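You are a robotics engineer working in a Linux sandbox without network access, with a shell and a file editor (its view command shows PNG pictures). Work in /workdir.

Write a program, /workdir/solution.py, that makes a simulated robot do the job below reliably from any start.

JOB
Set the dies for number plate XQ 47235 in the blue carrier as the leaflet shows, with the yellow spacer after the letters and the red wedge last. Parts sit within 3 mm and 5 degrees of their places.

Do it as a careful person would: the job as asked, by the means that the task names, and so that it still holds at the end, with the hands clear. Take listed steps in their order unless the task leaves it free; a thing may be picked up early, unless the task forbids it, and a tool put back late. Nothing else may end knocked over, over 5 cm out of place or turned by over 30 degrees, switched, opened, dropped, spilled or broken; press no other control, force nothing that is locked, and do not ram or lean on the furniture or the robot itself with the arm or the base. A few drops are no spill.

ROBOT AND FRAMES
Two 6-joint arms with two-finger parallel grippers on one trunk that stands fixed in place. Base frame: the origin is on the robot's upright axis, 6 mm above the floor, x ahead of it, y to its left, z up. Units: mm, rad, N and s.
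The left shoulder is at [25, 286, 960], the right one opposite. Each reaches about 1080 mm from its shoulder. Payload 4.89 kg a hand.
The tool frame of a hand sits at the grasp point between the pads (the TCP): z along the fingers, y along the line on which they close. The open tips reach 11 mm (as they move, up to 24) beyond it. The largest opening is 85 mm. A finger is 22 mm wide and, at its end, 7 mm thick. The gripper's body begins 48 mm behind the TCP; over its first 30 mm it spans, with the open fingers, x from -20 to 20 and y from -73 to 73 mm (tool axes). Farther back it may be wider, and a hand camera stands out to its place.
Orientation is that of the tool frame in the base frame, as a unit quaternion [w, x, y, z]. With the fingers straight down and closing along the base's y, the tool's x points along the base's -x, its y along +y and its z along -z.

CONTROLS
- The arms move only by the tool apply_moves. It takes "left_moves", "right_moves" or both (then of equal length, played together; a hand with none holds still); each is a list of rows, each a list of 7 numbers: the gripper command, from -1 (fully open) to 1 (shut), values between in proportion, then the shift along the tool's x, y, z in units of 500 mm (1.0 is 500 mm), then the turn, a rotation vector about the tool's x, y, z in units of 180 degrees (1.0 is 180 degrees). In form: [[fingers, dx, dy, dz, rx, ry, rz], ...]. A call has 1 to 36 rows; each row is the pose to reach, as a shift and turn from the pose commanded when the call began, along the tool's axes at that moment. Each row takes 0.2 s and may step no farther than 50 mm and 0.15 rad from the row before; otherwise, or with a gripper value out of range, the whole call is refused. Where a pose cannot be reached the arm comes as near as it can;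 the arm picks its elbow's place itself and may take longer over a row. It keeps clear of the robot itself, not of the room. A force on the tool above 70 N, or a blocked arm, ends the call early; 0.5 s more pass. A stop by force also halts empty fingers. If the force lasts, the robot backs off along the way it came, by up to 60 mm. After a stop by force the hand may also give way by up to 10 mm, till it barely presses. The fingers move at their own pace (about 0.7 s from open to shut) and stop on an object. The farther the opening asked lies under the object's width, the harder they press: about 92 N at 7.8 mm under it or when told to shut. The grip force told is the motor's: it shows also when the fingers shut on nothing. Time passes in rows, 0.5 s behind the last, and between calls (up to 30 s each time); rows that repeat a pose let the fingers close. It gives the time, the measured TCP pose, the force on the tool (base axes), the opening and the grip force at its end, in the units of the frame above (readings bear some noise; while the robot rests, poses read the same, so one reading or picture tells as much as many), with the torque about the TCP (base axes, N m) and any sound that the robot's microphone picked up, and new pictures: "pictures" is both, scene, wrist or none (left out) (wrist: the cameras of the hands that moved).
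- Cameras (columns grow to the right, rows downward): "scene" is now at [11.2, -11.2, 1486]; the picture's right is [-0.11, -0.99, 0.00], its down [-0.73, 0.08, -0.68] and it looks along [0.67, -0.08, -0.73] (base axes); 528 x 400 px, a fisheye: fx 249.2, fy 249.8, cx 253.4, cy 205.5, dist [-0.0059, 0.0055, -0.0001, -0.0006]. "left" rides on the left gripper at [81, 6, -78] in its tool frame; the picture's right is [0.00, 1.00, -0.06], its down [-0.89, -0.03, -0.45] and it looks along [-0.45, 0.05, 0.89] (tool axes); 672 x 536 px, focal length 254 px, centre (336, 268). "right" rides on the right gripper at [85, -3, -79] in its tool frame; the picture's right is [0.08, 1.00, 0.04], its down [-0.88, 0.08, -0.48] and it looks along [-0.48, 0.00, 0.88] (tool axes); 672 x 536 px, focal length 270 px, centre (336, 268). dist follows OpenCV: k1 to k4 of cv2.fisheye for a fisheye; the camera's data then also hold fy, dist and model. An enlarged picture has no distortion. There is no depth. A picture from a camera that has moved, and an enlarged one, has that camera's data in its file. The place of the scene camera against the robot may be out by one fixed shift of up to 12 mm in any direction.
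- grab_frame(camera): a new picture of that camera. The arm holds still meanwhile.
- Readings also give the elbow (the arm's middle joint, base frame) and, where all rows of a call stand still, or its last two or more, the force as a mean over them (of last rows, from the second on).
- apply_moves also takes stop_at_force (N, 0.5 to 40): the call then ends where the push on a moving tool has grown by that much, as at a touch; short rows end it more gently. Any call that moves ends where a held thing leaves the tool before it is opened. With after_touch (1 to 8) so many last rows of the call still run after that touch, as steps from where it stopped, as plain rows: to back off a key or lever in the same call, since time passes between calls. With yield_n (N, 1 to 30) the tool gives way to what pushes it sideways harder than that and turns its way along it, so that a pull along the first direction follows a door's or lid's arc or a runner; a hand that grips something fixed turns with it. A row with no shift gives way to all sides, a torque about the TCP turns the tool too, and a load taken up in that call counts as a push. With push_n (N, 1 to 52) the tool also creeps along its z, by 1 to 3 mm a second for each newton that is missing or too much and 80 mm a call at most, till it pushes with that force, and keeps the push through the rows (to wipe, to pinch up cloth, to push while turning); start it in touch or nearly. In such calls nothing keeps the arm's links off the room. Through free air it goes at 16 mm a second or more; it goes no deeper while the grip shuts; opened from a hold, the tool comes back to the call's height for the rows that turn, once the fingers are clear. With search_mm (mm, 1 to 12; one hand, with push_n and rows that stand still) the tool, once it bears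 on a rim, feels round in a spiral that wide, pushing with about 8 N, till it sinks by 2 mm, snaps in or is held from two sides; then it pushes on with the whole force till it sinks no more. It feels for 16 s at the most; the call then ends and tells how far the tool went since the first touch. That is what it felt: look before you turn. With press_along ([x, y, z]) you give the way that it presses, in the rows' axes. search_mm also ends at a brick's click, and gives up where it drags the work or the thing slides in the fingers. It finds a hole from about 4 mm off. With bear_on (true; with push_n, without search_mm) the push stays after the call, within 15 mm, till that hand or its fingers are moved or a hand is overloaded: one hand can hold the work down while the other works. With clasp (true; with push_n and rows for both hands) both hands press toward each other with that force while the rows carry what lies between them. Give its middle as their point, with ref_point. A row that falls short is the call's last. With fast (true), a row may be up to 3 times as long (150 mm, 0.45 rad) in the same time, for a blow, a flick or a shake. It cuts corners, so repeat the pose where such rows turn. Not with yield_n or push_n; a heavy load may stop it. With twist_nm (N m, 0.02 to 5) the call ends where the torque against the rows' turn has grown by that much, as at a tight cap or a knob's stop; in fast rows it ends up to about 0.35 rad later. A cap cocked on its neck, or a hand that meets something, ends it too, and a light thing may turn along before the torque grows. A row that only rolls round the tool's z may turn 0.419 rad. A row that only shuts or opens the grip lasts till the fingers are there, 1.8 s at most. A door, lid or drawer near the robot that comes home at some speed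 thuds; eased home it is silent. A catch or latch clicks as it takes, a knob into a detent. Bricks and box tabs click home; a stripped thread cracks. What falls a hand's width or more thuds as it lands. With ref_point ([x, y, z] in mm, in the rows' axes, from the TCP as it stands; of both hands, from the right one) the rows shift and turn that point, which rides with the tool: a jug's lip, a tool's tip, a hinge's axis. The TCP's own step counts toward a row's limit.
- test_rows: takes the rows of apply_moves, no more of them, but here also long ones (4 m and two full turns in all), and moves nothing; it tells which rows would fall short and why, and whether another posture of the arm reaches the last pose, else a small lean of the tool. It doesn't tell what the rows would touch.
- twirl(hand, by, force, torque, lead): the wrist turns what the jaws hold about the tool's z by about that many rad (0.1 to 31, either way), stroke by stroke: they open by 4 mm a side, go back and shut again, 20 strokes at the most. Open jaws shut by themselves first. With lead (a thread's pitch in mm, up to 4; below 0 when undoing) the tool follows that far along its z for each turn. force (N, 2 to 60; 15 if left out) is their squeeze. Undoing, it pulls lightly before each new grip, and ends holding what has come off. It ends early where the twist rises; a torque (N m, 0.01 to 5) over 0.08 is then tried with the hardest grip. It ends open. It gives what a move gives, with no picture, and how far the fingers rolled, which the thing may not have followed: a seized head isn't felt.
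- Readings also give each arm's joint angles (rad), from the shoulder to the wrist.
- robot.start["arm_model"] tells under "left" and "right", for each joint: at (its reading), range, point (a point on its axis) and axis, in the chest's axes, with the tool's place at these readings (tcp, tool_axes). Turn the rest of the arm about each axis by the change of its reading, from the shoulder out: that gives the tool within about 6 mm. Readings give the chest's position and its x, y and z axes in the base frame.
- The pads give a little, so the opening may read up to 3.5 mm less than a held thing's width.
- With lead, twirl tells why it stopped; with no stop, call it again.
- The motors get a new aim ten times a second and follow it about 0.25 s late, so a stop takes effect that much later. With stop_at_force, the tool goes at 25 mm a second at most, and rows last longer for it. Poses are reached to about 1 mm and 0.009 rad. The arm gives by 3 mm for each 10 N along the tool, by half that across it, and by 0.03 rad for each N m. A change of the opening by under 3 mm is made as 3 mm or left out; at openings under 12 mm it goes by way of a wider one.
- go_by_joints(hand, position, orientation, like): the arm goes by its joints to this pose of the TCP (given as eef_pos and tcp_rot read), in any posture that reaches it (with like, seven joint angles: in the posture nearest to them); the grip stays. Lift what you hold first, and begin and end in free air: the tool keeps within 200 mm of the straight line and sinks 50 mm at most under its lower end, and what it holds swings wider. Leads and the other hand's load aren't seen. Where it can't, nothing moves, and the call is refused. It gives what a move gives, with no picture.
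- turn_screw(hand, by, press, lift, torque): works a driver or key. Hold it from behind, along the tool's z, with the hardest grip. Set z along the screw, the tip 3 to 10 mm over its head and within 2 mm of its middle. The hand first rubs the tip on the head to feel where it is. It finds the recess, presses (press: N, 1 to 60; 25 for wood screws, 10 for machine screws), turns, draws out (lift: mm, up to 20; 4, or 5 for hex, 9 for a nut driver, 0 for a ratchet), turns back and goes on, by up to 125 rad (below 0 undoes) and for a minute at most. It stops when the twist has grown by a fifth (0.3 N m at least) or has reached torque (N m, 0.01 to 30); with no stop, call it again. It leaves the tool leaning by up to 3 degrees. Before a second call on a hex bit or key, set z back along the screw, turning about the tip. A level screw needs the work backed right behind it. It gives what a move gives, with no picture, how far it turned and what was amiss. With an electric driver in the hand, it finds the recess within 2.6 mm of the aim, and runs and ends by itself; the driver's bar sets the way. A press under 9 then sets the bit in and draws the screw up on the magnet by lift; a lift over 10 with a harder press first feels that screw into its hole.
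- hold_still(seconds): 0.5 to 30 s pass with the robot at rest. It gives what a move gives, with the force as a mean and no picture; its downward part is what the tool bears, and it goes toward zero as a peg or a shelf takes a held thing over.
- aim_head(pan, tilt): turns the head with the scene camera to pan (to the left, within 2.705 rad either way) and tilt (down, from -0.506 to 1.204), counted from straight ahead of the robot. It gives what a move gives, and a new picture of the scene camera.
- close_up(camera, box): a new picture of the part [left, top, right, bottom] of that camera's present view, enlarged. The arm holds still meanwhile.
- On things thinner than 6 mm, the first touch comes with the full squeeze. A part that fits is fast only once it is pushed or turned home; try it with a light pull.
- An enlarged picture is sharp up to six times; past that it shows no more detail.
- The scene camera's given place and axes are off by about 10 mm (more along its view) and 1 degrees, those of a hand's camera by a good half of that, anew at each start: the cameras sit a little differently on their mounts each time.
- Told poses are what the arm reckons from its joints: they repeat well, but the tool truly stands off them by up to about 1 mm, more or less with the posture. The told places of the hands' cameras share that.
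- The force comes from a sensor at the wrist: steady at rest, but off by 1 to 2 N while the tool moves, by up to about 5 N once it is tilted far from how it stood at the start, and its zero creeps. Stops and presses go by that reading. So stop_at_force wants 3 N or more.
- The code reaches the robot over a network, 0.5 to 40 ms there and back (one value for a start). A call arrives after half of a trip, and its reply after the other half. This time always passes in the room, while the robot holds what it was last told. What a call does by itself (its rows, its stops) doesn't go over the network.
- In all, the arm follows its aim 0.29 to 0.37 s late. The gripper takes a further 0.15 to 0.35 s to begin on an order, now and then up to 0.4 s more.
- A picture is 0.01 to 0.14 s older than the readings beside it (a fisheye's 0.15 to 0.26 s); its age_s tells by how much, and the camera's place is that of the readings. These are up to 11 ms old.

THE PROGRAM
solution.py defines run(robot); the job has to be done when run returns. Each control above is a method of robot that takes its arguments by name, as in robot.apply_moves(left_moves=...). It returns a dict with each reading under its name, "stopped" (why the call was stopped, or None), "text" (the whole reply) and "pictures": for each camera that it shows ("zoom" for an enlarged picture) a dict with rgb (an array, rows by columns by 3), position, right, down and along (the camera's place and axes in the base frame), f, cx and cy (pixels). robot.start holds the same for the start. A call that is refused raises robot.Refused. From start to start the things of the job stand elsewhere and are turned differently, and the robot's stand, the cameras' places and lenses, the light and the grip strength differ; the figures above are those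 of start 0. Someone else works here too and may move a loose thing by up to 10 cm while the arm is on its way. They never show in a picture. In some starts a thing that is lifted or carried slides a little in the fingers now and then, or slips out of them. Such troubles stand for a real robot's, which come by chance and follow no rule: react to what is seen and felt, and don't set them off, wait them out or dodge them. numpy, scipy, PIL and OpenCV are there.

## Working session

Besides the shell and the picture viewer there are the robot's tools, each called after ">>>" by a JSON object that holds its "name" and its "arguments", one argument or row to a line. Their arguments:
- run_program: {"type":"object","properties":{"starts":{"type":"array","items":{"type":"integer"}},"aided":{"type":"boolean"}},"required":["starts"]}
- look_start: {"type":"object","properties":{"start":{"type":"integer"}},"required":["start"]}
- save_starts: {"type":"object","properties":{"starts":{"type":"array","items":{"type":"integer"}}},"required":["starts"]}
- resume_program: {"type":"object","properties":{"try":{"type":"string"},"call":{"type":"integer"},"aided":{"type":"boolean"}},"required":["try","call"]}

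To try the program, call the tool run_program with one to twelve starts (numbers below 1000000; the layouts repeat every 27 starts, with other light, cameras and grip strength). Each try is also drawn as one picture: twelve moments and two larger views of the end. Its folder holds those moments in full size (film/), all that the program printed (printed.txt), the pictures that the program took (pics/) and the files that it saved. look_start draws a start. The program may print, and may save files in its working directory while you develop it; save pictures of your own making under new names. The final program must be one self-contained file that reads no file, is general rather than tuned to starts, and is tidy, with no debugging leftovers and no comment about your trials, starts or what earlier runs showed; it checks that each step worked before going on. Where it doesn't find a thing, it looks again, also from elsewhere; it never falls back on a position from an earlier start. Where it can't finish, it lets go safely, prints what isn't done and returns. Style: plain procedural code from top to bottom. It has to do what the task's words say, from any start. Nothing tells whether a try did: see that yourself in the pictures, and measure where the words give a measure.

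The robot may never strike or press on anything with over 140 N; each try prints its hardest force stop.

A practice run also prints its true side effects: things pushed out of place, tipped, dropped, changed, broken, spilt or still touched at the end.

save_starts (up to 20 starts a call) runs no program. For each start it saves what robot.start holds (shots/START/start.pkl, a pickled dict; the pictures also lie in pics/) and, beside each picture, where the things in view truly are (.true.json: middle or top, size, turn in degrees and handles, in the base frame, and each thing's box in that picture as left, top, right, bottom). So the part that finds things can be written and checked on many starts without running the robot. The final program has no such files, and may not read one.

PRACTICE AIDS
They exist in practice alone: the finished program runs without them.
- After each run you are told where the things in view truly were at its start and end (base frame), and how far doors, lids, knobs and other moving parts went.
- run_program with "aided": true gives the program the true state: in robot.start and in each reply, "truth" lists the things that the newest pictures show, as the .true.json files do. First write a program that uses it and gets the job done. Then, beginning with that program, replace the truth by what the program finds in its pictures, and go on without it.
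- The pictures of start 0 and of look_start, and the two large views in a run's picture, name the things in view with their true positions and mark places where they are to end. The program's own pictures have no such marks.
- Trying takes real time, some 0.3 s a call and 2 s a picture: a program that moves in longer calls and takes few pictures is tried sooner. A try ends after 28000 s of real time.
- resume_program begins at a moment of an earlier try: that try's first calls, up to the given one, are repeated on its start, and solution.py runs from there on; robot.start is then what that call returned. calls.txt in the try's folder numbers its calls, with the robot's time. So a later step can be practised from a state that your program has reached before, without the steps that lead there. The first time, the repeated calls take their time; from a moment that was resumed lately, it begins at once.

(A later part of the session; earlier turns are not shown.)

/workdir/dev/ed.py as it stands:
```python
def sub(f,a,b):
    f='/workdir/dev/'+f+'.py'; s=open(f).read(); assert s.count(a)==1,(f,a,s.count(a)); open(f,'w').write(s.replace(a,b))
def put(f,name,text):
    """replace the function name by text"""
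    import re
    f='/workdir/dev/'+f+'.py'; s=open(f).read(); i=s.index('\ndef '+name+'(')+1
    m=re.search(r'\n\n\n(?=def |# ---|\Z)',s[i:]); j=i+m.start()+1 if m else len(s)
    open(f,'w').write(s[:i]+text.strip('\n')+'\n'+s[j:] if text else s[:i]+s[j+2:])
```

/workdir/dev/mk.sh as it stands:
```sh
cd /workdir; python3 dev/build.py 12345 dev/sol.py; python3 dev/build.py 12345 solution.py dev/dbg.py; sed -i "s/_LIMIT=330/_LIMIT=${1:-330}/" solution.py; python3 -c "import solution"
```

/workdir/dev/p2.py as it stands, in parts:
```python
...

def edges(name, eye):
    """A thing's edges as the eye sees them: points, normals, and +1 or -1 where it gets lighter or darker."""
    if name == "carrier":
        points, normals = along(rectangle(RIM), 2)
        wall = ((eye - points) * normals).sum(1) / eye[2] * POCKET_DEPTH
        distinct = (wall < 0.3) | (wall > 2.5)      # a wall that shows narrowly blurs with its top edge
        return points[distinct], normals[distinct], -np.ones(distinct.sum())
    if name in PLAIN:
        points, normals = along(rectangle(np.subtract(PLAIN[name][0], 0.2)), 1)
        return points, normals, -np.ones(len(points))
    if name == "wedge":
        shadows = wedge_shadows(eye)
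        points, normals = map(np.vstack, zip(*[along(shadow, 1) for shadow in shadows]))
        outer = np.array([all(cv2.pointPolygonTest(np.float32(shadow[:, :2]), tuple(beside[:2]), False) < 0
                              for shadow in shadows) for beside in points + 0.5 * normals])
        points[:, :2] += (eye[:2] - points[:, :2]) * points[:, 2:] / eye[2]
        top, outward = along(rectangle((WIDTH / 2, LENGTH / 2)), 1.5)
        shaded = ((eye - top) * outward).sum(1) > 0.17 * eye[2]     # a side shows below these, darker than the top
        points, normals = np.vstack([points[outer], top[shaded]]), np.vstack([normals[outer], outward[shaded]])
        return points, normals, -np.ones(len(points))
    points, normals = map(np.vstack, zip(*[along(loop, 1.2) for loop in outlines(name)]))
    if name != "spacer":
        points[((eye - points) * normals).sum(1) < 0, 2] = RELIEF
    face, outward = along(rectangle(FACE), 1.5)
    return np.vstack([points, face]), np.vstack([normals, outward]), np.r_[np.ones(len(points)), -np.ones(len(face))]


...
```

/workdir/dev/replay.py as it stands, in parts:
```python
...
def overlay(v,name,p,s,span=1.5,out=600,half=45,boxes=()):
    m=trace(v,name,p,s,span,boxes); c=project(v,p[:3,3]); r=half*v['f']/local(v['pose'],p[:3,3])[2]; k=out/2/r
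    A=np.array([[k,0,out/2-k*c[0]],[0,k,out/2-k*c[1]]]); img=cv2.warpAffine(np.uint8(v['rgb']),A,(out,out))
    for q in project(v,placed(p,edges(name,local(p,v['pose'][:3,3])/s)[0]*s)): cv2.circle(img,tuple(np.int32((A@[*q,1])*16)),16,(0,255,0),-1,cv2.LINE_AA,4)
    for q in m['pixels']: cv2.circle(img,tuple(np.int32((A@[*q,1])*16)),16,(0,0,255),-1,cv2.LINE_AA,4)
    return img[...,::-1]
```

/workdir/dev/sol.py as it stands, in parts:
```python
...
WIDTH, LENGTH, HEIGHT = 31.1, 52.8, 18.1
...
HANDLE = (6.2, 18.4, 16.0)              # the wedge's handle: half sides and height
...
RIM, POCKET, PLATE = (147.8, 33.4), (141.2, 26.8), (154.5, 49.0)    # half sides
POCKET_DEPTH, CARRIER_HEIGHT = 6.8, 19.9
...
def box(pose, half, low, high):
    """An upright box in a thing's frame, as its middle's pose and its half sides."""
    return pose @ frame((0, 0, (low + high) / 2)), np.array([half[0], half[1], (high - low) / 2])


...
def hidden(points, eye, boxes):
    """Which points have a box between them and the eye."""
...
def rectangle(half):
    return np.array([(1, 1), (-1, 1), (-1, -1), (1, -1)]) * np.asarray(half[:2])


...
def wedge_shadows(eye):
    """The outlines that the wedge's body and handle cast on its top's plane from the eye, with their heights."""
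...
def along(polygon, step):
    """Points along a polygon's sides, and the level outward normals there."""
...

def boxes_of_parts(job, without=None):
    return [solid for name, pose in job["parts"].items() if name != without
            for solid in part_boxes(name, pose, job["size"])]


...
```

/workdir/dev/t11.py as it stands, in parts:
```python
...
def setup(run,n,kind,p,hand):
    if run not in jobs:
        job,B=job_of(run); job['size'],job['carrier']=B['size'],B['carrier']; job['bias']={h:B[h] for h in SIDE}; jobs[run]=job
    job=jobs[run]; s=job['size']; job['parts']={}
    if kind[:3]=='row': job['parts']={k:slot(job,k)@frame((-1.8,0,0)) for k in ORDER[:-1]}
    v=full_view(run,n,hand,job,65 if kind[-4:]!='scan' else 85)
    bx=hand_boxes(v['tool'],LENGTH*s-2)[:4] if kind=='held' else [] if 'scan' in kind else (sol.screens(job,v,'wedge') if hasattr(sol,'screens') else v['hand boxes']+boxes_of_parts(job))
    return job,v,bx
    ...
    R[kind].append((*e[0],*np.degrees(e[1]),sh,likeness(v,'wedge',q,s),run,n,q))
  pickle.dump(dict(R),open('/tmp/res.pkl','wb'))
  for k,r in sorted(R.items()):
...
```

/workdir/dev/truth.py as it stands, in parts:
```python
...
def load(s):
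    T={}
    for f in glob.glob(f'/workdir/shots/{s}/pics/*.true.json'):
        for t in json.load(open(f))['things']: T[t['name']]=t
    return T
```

```bash
cd /workdir && cat dev/ed.py dev/t4.py dev/replay.py dev/t9.py dev/ev.py; ls runs | tail -20; ls -la /tmp/wedge.pkl
```

```text
def sub(f,a,b):
    f='/workdir/dev/'+f+'.py'; s=open(f).read(); assert s.count(a)==1,(f,a,s.count(a)); open(f,'w').write(s.replace(a,b))
def put(f,name,text):
    """replace the function name by text"""
    import re
    f='/workdir/dev/'+f+'.py'; s=open(f).read(); i=s.index('\ndef '+name+'(')+1
    m=re.search(r'\n\n\n(?=def |# ---|\Z)',s[i:]); j=i+m.start()+1 if m else len(s)
    open(f,'w').write(s[:i]+text.strip('\n')+'\n'+s[j:] if text else s[:i]+s[j+2:])
# replay the camera calibration of a run
from replay import *
import pickle
def job_of(run,start=0):
    class R: start=pickle.load(open(f'/workdir/shots/0/start.pkl','rb'))
    job=begin(R); B=biases(run); job['mount']=B['mount']; return job,B
def full_view(run,n,hand,job,width=85):
    v=view_of(run,n,hand,job['bias'][hand]); tool=v['told']@np.linalg.inv(job['mount'][hand]); v['tool']=tool
    v['hand boxes']=hand_boxes(tool,width)[:-1]; return v
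def recal(run,first=1):
    job,B=job_of(run); F=sorted(files(run)); it=iter(F[first:first+12]); vs=[]
    def la(job,hand,*a,**k):
        vs.append(full_view(run,next(it),hand,job)); return vs[-1]
    sol.look_at=la
    v=full_view(run,F[first-1],'left',job); p=see_carrier(job,v,job['carrier'],(220,110),0.6); job['carrier']=level(p[:3,3],yaw_of(p))
    ok=sol.true_cameras(job)
    return ok,job,vs
def show(ok,job,vs):
    c=job['carrier']; print(ok,c[:3,3],'%.2f'%np.degrees(yaw_of(c)),'size %.4f'%job['size'],*[f"{b[:3]} {np.degrees(b[3:])}" for b in job['bias'].values()])
    out=[]
    for v in vs:
        m=trace(v,'carrier',c,job['size'],1.2,v['hand boxes']); e=misfit(v,m,c,job['size'])
        out.append('%.2f/%+.2f/%.2f'%(len(e)/max(m['visible'],1),e.mean(),e.std()))
    print('   ',*out)
if __name__=='__main__':
    for r in sys.argv[1:]: show(*recal(int(r)))
import sys,glob,json,re;sys.path.insert(0,'/workdir/dev')
from sol import *
import sol
np.set_printoptions(suppress=True,precision=2,linewidth=200)
def pic(f):
    d=json.load(open(f[:-4]+'.json')); d={k:np.array(v) if isinstance(v,list) else v for k,v in d.items()}; d['rgb']=cv2.imread(f)[...,::-1].copy(); return d
def folder(run):
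    a,*b=str(run).split('_'); return glob.glob('/workdir/runs/%03d_%s'%(int(a),'start'+b[0] if b else '*'))[0]
def files(run):
    run=folder(run)
    calls=[int(l.split()[0]) for l in open(run+'/calls.txt') if 'close_up' in l]
    return dict(zip(calls,sorted(glob.glob(run+'/pics/*zoom.png'),key=lambda f:int(f.split('/')[-1].split('_')[0]))))
def biases(run):
    import pickle
    return pickle.load(open(folder(run)+'/cal.pkl','rb'))
def P(s):
    v=s.strip('<>').split(); return level([float(x) for x in v[:3]],np.radians(float(v[3][1:])))
def view_of(run,n,hand,bias=None):
    v=make_view(pic(files(run)[n]),hand,biases(run)[hand] if bias is None else bias); v['hand boxes']=[]; return v
if __name__=='__main__':
    F=files(sys.argv[1]); import os
    os.system('python3 /workdir/dev/mont.py /tmp/m.png %s %s '%(sys.argv[2],sys.argv[3])+' '.join(F[int(n)] for n in sys.argv[4:]))
def d(p): return f"{p[:3,3]} y{np.degrees(yaw_of(p)):.1f} s{np.degrees(slope_of(p)):.1f}"
def overlay(v,name,p,s,span=1.5,out=600,half=45,boxes=()):
    m=trace(v,name,p,s,span,boxes); c=project(v,p[:3,3]); r=half*v['f']/local(v['pose'],p[:3,3])[2]; k=out/2/r
    A=np.array([[k,0,out/2-k*c[0]],[0,k,out/2-k*c[1]]]); img=cv2.warpAffine(np.uint8(v['rgb']),A,(out,out))
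    for q in project(v,placed(p,edges(name,local(p,v['pose'][:3,3])/s)[0]*s)): cv2.circle(img,tuple(np.int32((A@[*q,1])*16)),16,(0,255,0),-1,cv2.LINE_AA,4)
    for q in m['pixels']: cv2.circle(img,tuple(np.int32((A@[*q,1])*16)),16,(0,0,255),-1,cv2.LINE_AA,4)
    return img[...,::-1]
# replay of the flatness checks (cross views) of runs
from t4 import *
TN={'X':'letter x die','Q':'letter q die','4':'figure four die','7':'figure seven die','2':'figure two die','3':'figure three die','5':'figure five die','spacer':'seal spacer','wedge':'locking wedge'}
def checks(prefix):
    for f in sorted(glob.glob('/workdir/runs/%s*/log.txt'%prefix)):
        run=f.split('/')[-2].replace('start',''); T={}; cur=None
        for l in open(f):
            m=re.search(r'TRUTH (.*?) \[(.*?)\] (\S+) (\S+) \[(.*?)\]',l)
            if m: T[m[1]]=(np.array(eval(m[2])),float(m[3]),float(m[4]),eval(m[5]))
            m=re.search(r'check_flat  (\w+) (\w+)',l)
            if m: cur=m[1],m[2]
            m=re.search(r'best_fit -> \((<.*?>) ([\d.]+)\) \w+ view#(\d+) moved \[(.*)\]',l)
            if m and cur: yield run,cur[0],cur[1],int(m[3]),P(m[1]),T.get(TN[cur[1]]),T.get('die carrier'); cur=None
def scene(run,hand,name,n,got):
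    job,B=job_of(run); job['size'],job['carrier']=B['size'],B['carrier']; job['bias']={h:B[h] for h in SIDE}
    job['pan']=job['carrier']@frame((0,30,-20)); job['pan half']=np.array([392.,160])
    for k in ORDER[:ORDER.index(name)+1]: job['parts'][k]=slot(job,k)@frame((-1.2*(k!=name),0,0))
    return job,full_view(run,n,hand,job,61),job['parts'][name]
# evaluate aided logs: final true offsets, tilts, margins of the program's own checks
import glob,re,sys,numpy as np
O=['letter x die','letter q die','seal spacer','figure four die','figure seven die','figure two die','figure three die','figure five die','locking wedge']
for f in sorted(sum((glob.glob('/workdir/runs/%s*/log.txt'%a) for a in sys.argv[1:]),[])):
    T={};T0={};flat=[];seat=[];prev='';fmax=0;cf=[]
    for l in open(f):
        m=re.search(r'TRUTH (.*?) \[(.*?)\] (\S+) (\S+) \[(.*?)\] ?(\[.*\])?',l)
        if m: T[m[1]]=(np.array(eval(m[2])),float(m[3]),float(m[4]),eval(m[5])); T0.setdefault(m[1],T[m[1]]+(m[6],))
        m=re.search(r'best_fit -> \(<.* s(\S+)> ([\d.]+)\) .*moved \[(.*)\]',l)
        if m and 'check_flat' in prev: flat.append((float(m[1]),float(m[2]),float(m[3].split()[2])))
        m=re.search(r'seated .*-> (\w+) (\[(.*)\])?',l)
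        if m: seat.append([float(x) for x in m[3].split()] if m[1]=='True' else [9,9,9])
        m=re.search(r' F\[(.*?)\]',l)
        if m: fmax=max(fmax,np.linalg.norm(eval(m[1])))
        m=re.search(r'fit -> \(<.*> ([\d.]+)\) carrier',l)
        if m: cf.append(float(m[1]))
        if 'TRUTH' not in l: prev=l
    flat=np.array(flat or [[0,0,0]]); seat=np.array(seat or [[0,0,0]])
    s='%s flat: slope<%.1f merit>%.2f dz %.1f..%.1f | seat x %.1f..%.1f y %.1f..%.1f | carrier>%.2f F%.0f'%(f.split('/')[-2],flat[:,0].max(),flat[:,1].min(),flat[:,2].min(),flat[:,2].max(),seat[:,0].min(),seat[:,0].max(),seat[:,1].min(),seat[:,1].max(),min(cf or [0]),fmax)
    if T: s+=' | moved: '+' '.join('%s %.0f'%(n,np.linalg.norm(T[n][0]-T0[n][0])) for n in T if n not in O and np.linalg.norm(T[n][0]-T0[n][0])>0)
    print(s)
020_start18
020_start19
020_start27
020_start29
020_start4
021_start6
022_start12
023_start17
024_start12
024_start15
024_start17
024_start28
024_start30
024_start31
024_start32
024_start33
024_start34
024_start35
024_start36
024_start37
-rw-r--r-- 1 agent agent 61819 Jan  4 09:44 /tmp/wedge.pkl
```

```bash
cd /workdir/dev && time python3 t11.py
```

```text
held            n=28 dz -0.5+-0.8 rms [0.89 0.52 0.94 0.   1.45 0.32] max [1.71 1.42 2.02 0.01 3.77 0.56] share [0.66 0.78 0.8 ] like [0.83 0.84 0.86]
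pan-examine     n=38 dz -0.3+-0.7 rms [0.71 0.57 0.78 0.33 0.44 0.34] max [2.31 1.61 2.17 1.72 1.51 0.98] share [0.84 0.9  0.98] like [0.96 0.97 0.98]
pan-scan        n=95 dz -2.9+-5.9 rms [3.82 2.95 6.4  0.   0.   0.31] max [11.6  11.02 18.26  0.    0.    1.27] share [0.7  0.8  0.99] like [0.69 0.8  0.9 ]
row-check_flat  n=11 dz -0.6+-0.8 rms [1.27 0.72 0.87 3.79 2.29 0.27] max [ 2.6   1.86  1.64 12.55  7.33  0.53] share [0.57 0.74 0.93] like [0.77 0.85 0.88]
row-cross       n=16 dz -0.3+-1.8 rms [0.61 0.79 1.89 2.33 1.52 0.42] max [1.12 1.89 5.16 7.37 5.02 1.34] share [0.75 0.79 0.85] like [0.85 0.88 0.9 ]
row-examine     n=50 dz 0.0+-1.0 rms [0.94 0.62 1.04 2.19 2.58 0.49] max [ 2.61  2.13  3.02 13.53 10.16  2.53] share [0.71 0.82 0.95] like [0.79 0.83 0.88]
row-inspect     n=22 dz 0.7+-0.7 rms [0.97 0.71 1.02 0.   0.   0.51] max [1.73 1.91 2.07 0.   0.   1.25] share [0.85 0.94 0.98] like [0.78 0.8  0.83]
row-scan        n=70 dz -5.2+-3.0 rms [1.9  2.32 6.24 0.   0.   0.33] max [ 6.06  6.36 12.64  0.    0.    0.75] share [0.79 0.8  0.91] like [0.72 0.8  0.82]
real	0m12.854s
user	0m12.780s
sys	0m0.205s
```

```bash
cd /workdir/dev && cat > t12.py <<'EOF'
# show worst wedge fits: t12.py kind column [count]
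from t11 import *
R=pickle.load(open('/tmp/res.pkl','rb')); tiles=[]
for spec in sys.argv[1:]:
    kind,key,cnt=spec.split(':')
    f={'tilt':lambda x:-np.hypot(x[3],x[4]),'like':lambda x:x[7],'share':lambda x:x[6],'dz':lambda x:-abs(x[2]),'good':lambda x:np.hypot(x[3],x[4]),'pitch':lambda x:-abs(x[4]),'roll':lambda x:-abs(x[3])}[key]
    seen=set()
    for x in sorted(R[kind],key=f):
        run,n,q=x[8:]
        if run in seen: continue
        seen.add(run)
        e=[d for d in D if d[0]==run and d[1]==n][0]; job,v,bx=setup(*e)
        img=overlay(v,'wedge',q,job['size'],0.9,450,42,bx).copy()
        cv2.putText(img,'%s %s#%d'%(kind,run,n),(4,16),0,.5,(0,255,255),1); cv2.putText(img,' '.join('%.1f'%a for a in x[:6])+' | %.2f %.2f'%x[6:8],(4,440),0,.5,(0,255,255),1)
        tiles.append(img)
        if len(seen)==int(cnt): break
while len(tiles)%4: tiles.append(tiles[0]*0)
cv2.imwrite('/tmp/m.png',np.vstack([np.hstack(tiles[i:i+4]) for i in range(0,len(tiles),4)]))
EOF
python3 t12.py row-examine:tilt:4 row-cross:tilt:4 held:like:2 row-inspect:like:2
```

```text
(no output)
```

View /tmp/m.png

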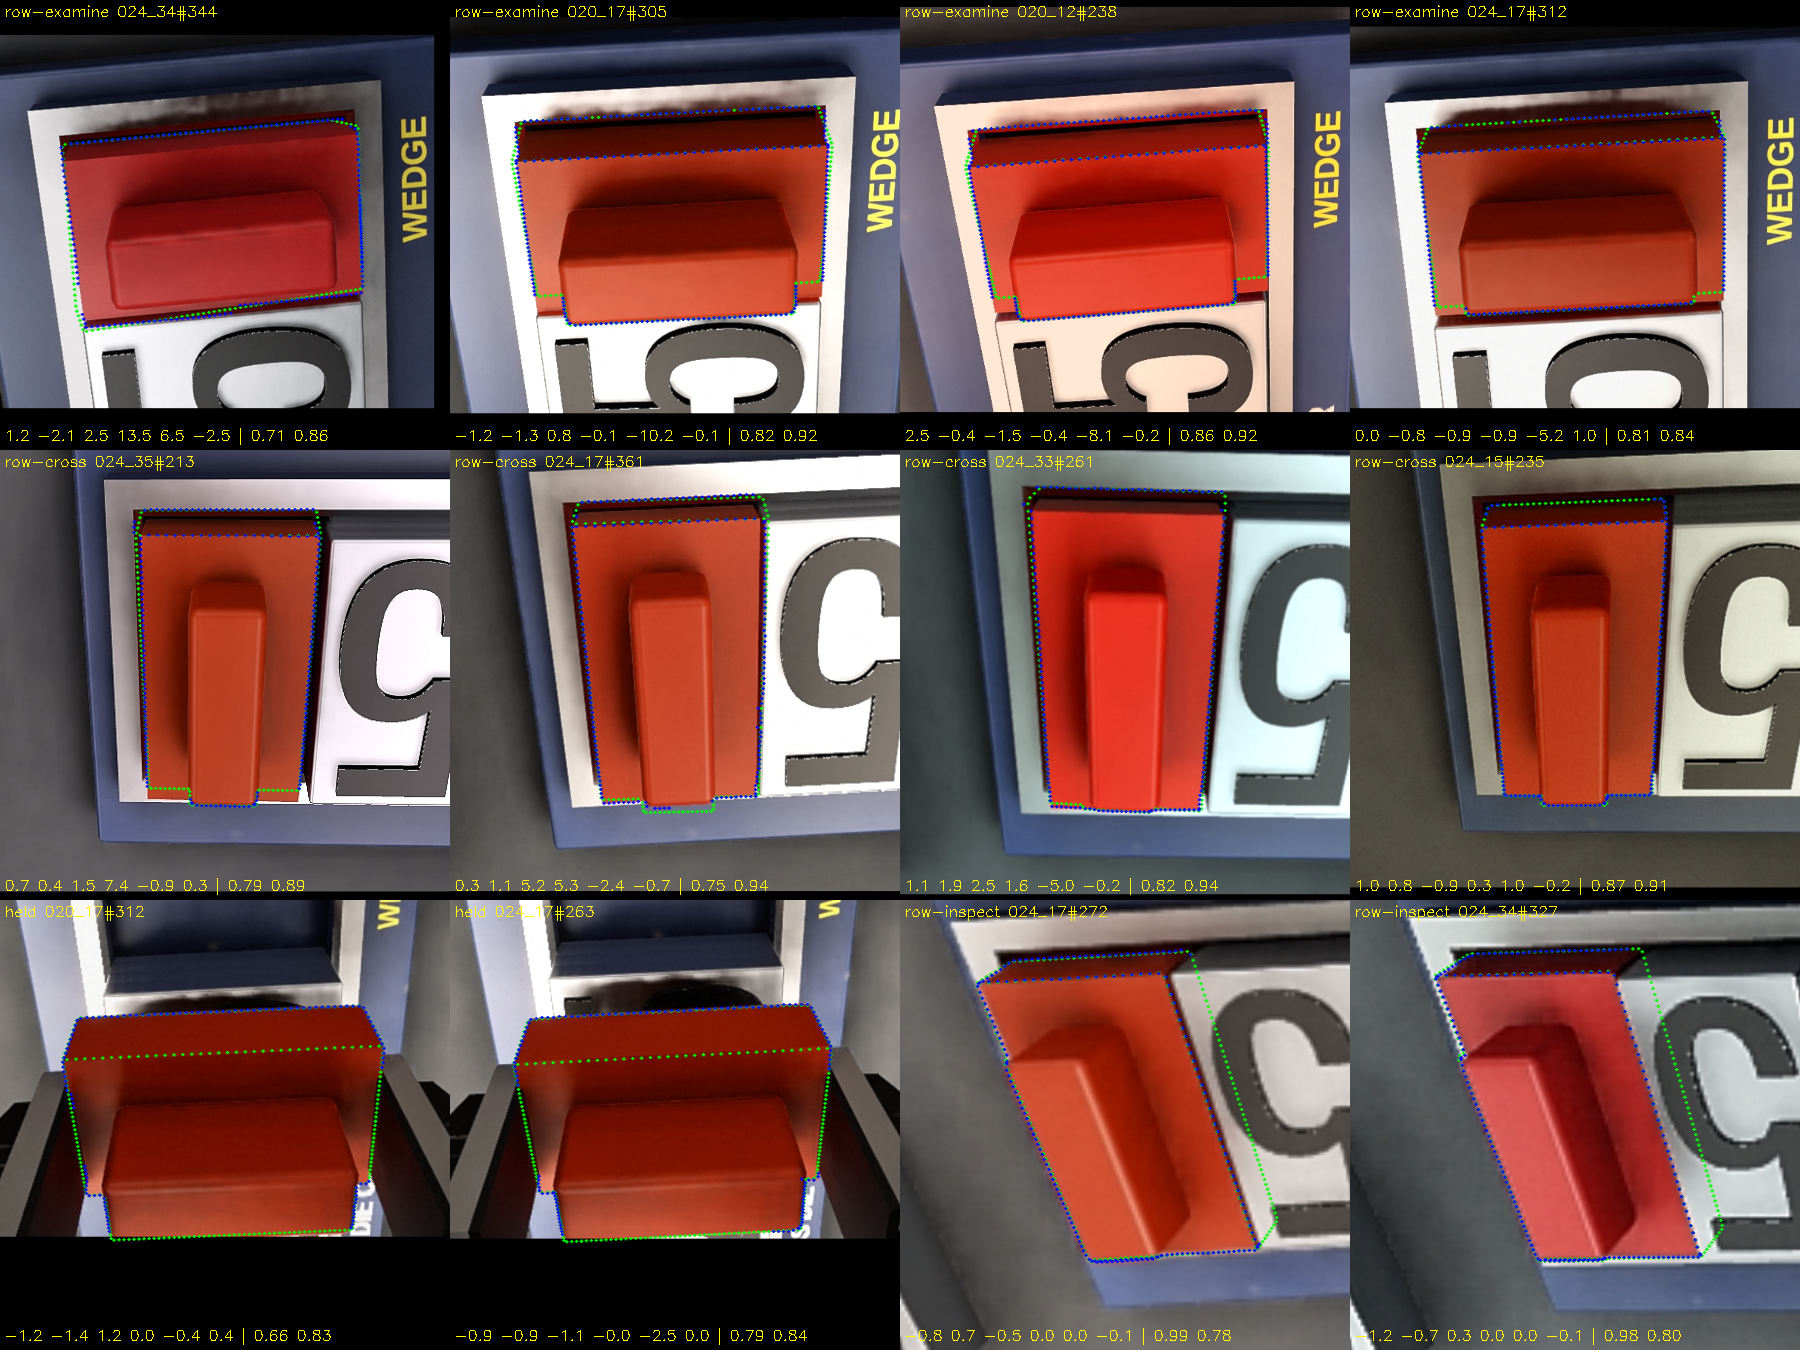

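```bash
cd /workdir && cp -r dev /tmp/dev_backup_1 && cat > /tmp/e.py <<'EOF'
from ed import *
sub('p2','''    if name == "wedge":
        shadows = wedge_shadows(eye)
        points, normals = map(np.vstack, zip(*[along(shadow, 1) for shadow in shadows]))
        outer = np.array([all(cv2.pointPolygonTest(np.float32(shadow[:, :2]), tuple(beside[:2]), False) < 0
                              for shadow in shadows) for beside in points + 0.5 * normals])
        points[:, :2] += (eye[:2] - points[:, :2]) * points[:, 2:] / eye[2]
        top, outward = along(rectangle((WIDTH / 2, LENGTH / 2)), 1.5)
        shaded = ((eye - top) * outward).sum(1) > 0.17 * eye[2]     # a side shows below these, darker than the top
        points, normals = np.vstack([points[outer], top[shaded]]), np.vstack([normals[outer], outward[shaded]])
        return points, normals, -np.ones(len(points))
''','''    if name == "wedge":
        points, normals = wedge_edges(eye)
        return points, normals, -np.ones(len(points))
''')
sub('p2','''def edges(name, eye):''','''def wedge_edges(eye):
    """Where the wedge's red ends, and where it gets darker: round the tops of its body and its handle."""
    shadows = wedge_shadows(eye)
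    points, normals = map(np.vstack, zip(*[along(shadow, 1) for shadow in shadows]))
    outer = np.array([all(cv2.pointPolygonTest(np.float32(shadow[:, :2]), tuple(beside[:2]), False) < 0
                          for shadow in shadows) for beside in points + 0.5 * normals])
    points[:, :2] += (eye[:2] - points[:, :2]) * points[:, 2:] / eye[2]
    low = outer & (points[:, 2] < -0.1) & (((eye - points) * normals).sum(1) > P1 * eye[2])
    body, outward = along(rectangle((WIDTH / 2, LENGTH / 2)), 1)
    shown = ~hidden(body, eye, [box(np.eye(4), np.add(HANDLE, 1), 0, HANDLE[2])])
    handle, round_handle = along(np.c_[rectangle(np.subtract(HANDLE, P2)), np.full(4, HANDLE[2] - P3)], 1)
    return np.vstack([points[low], body[shown], handle]), np.vstack([normals[low], outward[shown], round_handle])


P1, P2, P3 = 0.1, 0.3, 0.3


def edges(name, eye):''')
sub('p3','''def boxes_of_parts(''','''def screens(job, view, name):
    """What may hide some of a part. The carrier's rim mirrors all that is low in the pocket."""
    return (view["hand boxes"] + boxes_of_parts(job, name)
            + [box(job["carrier"], np.multiply(RIM, job["size"]), -POCKET_DEPTH, 4)])


def boxes_of_parts(''')
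EOF
PYTHONPATH=dev python3 /tmp/e.py && bash dev/mk.sh 600 && cd dev && python3 t11.py
```

```text
held            n=28 dz 0.3+-0.7 rms [0.9  0.54 0.79 0.   2.11 0.31] max [2.   1.55 1.82 0.01 4.27 0.59] share [0.38 0.5  0.55] like [0.82 0.83 0.86]
pan-examine     n=38 dz -0.0+-0.7 rms [0.68 0.59 0.68 0.56 1.09 0.38] max [2.21 1.67 1.92 2.16 2.42 1.25] share [0.63 0.67 0.76] like [0.96 0.97 0.99]
pan-scan        n=95 dz -1.8+-3.9 rms [2.04 1.84 4.32 0.   0.   0.34] max [ 7.32  5.48 18.62  0.    0.    1.58] share [0.49 0.61 0.75] like [0.69 0.8  0.9 ]
row-check_flat  n=11 dz -0.3+-0.6 rms [1.36 0.47 0.6  0.67 2.87 0.25] max [2.06 1.1  1.19 1.02 6.8  0.54] share [0.54 0.62 0.73] like [0.81 0.82 0.87]
row-cross       n=16 dz 0.1+-1.4 rms [0.65 0.57 1.48 1.54 1.12 0.44] max [1.33 1.14 3.87 4.07 1.97 1.29] share [0.76 0.77 0.8 ] like [0.86 0.88 0.9 ]
row-examine     n=50 dz 0.5+-1.4 rms [1.03 0.66 1.48 0.62 4.14 0.31] max [2.79 3.25 6.51 1.24 9.41 0.95] share [0.54 0.61 0.75] like [0.81 0.83 0.85]
row-inspect     n=22 dz 0.7+-0.7 rms [0.79 0.68 1.02 0.   0.   0.43] max [1.5  1.88 2.07 0.   0.   1.09] share [0.73 0.76 0.82] like [0.8  0.81 0.84]
row-scan        n=70 dz -4.4+-2.4 rms [1.77 3.03 4.87 0.   0.   0.33] max [ 4.75  9.78 10.8   0.    0.    0.76] share [0.58 0.62 0.69] like [0.76 0.79 0.84]
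```

```bash
cd /workdir/dev && python3 t12.py row-examine:tilt:4 row-cross:tilt:4 pan-examine:tilt:2 row-examine:good:2
```

```text
(no output)
```

View /tmp/m.png

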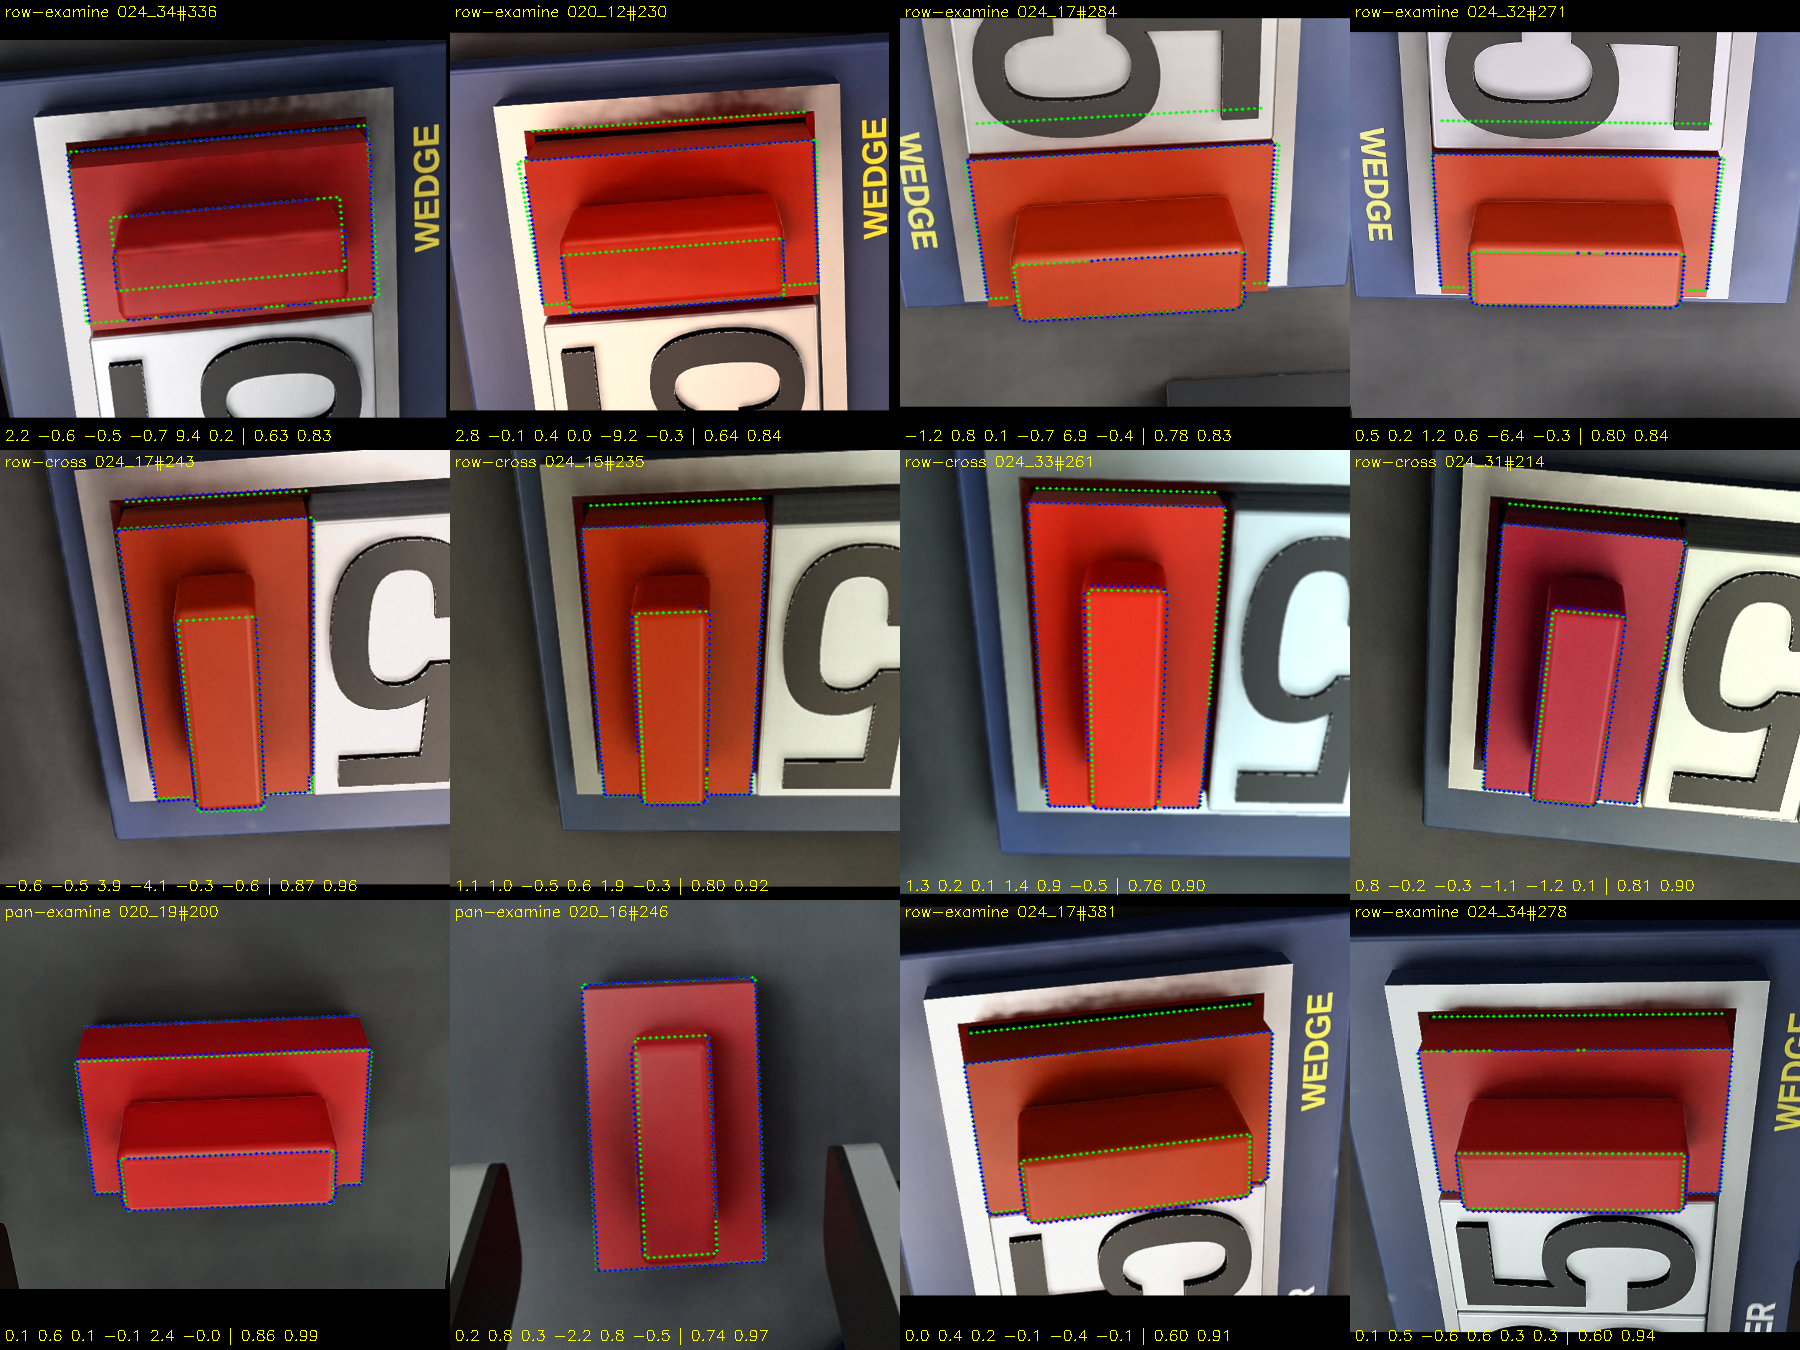

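```bash
cd /workdir && cat > /tmp/e.py <<'EOF'
from ed import *
s=open('/workdir/dev/p2.py').read()
s=s.replace('''P1, P2, P3 = 0.1, 0.3, 0.3


''','')
open('/workdir/dev/p2.py','w').write(s)
put('p2','wedge_edges','''
def wedge_edges(eye):
    """Where the wedge's red ends, and where it gets darker because a side shows below the top."""
    shadows = wedge_shadows(eye)
    points, normals = map(np.vstack, zip(*[along(shadow, 1) for shadow in shadows]))
    outer = np.array([all(cv2.pointPolygonTest(np.float32(shadow[:, :2]), tuple(beside[:2]), False) < 0
                          for shadow in shadows) for beside in points + 0.5 * normals])
    points[:, :2] += (eye[:2] - points[:, :2]) * points[:, 2:] / eye[2]
    top, outward = along(rectangle((WIDTH / 2, LENGTH / 2)), 1)
    shaded = ((eye - top) * outward).sum(1) > 0
    outer &= (points[:, 2] > -0.1) | (((eye - points) * normals).sum(1) > P1 * eye[2])
    return np.vstack([points[outer], top[shaded]]), np.vstack([normals[outer], outward[shaded]])
P1=0.1
''')
EOF
PYTHONPATH=dev python3 /tmp/e.py && bash dev/mk.sh 600 && cd dev && python3 t11.py && python3 t12.py row-examine:tilt:4 row-cross:tilt:4 row-check_flat:tilt:2 held:tilt:2
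```

```text
held            n=28 dz -0.4+-0.8 rms [0.84 0.52 0.89 0.   1.32 0.32] max [1.62 1.4  1.82 0.01 3.79 0.54] share [0.55 0.67 0.71] like [0.84 0.85 0.86]
pan-examine     n=38 dz 0.0+-1.5 rms [1.17 0.6  1.51 3.59 3.77 0.88] max [ 2.87  1.61  4.17 11.62 10.84  2.16] share [0.69 0.76 0.93] like [0.94 0.96 0.98]
pan-scan        n=95 dz 0.8+-3.5 rms [1.47 2.33 3.65 0.   0.   0.3 ] max [5.4  9.03 8.93 0.   0.   1.2 ] share [0.67 0.76 1.  ] like [0.69 0.83 0.92]
row-check_flat  n=11 dz -0.5+-1.2 rms [1.16 0.69 1.22 4.03 0.76 0.28] max [ 1.76  1.73  3.29 13.34  1.    0.53] share [0.61 0.77 0.99] like [0.77 0.85 0.88]
row-cross       n=16 dz -0.4+-1.5 rms [0.64 0.56 1.5  1.33 0.69 0.42] max [1.24 1.04 3.75 3.56 1.63 1.34] share [0.76 0.88 0.99] like [0.86 0.88 0.9 ]
row-examine     n=50 dz 0.1+-1.1 rms [0.97 0.52 1.07 2.79 2.78 0.88] max [ 2.85  1.65  4.63 13.65 14.15  5.12] share [0.65 0.86 0.99] like [0.79 0.83 0.88]
row-inspect     n=22 dz 0.7+-0.7 rms [0.97 0.71 1.02 0.   0.   0.48] max [1.7  1.95 2.07 0.   0.   1.24] share [0.97 0.99 1.  ] like [0.78 0.8  0.83]
row-scan        n=70 dz -2.4+-1.7 rms [1.26 2.04 3.01 0.   0.   0.33] max [3.63 6.69 7.18 0.   0.   0.75] share [0.8  0.82 0.89] like [0.78 0.8  0.86]
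```

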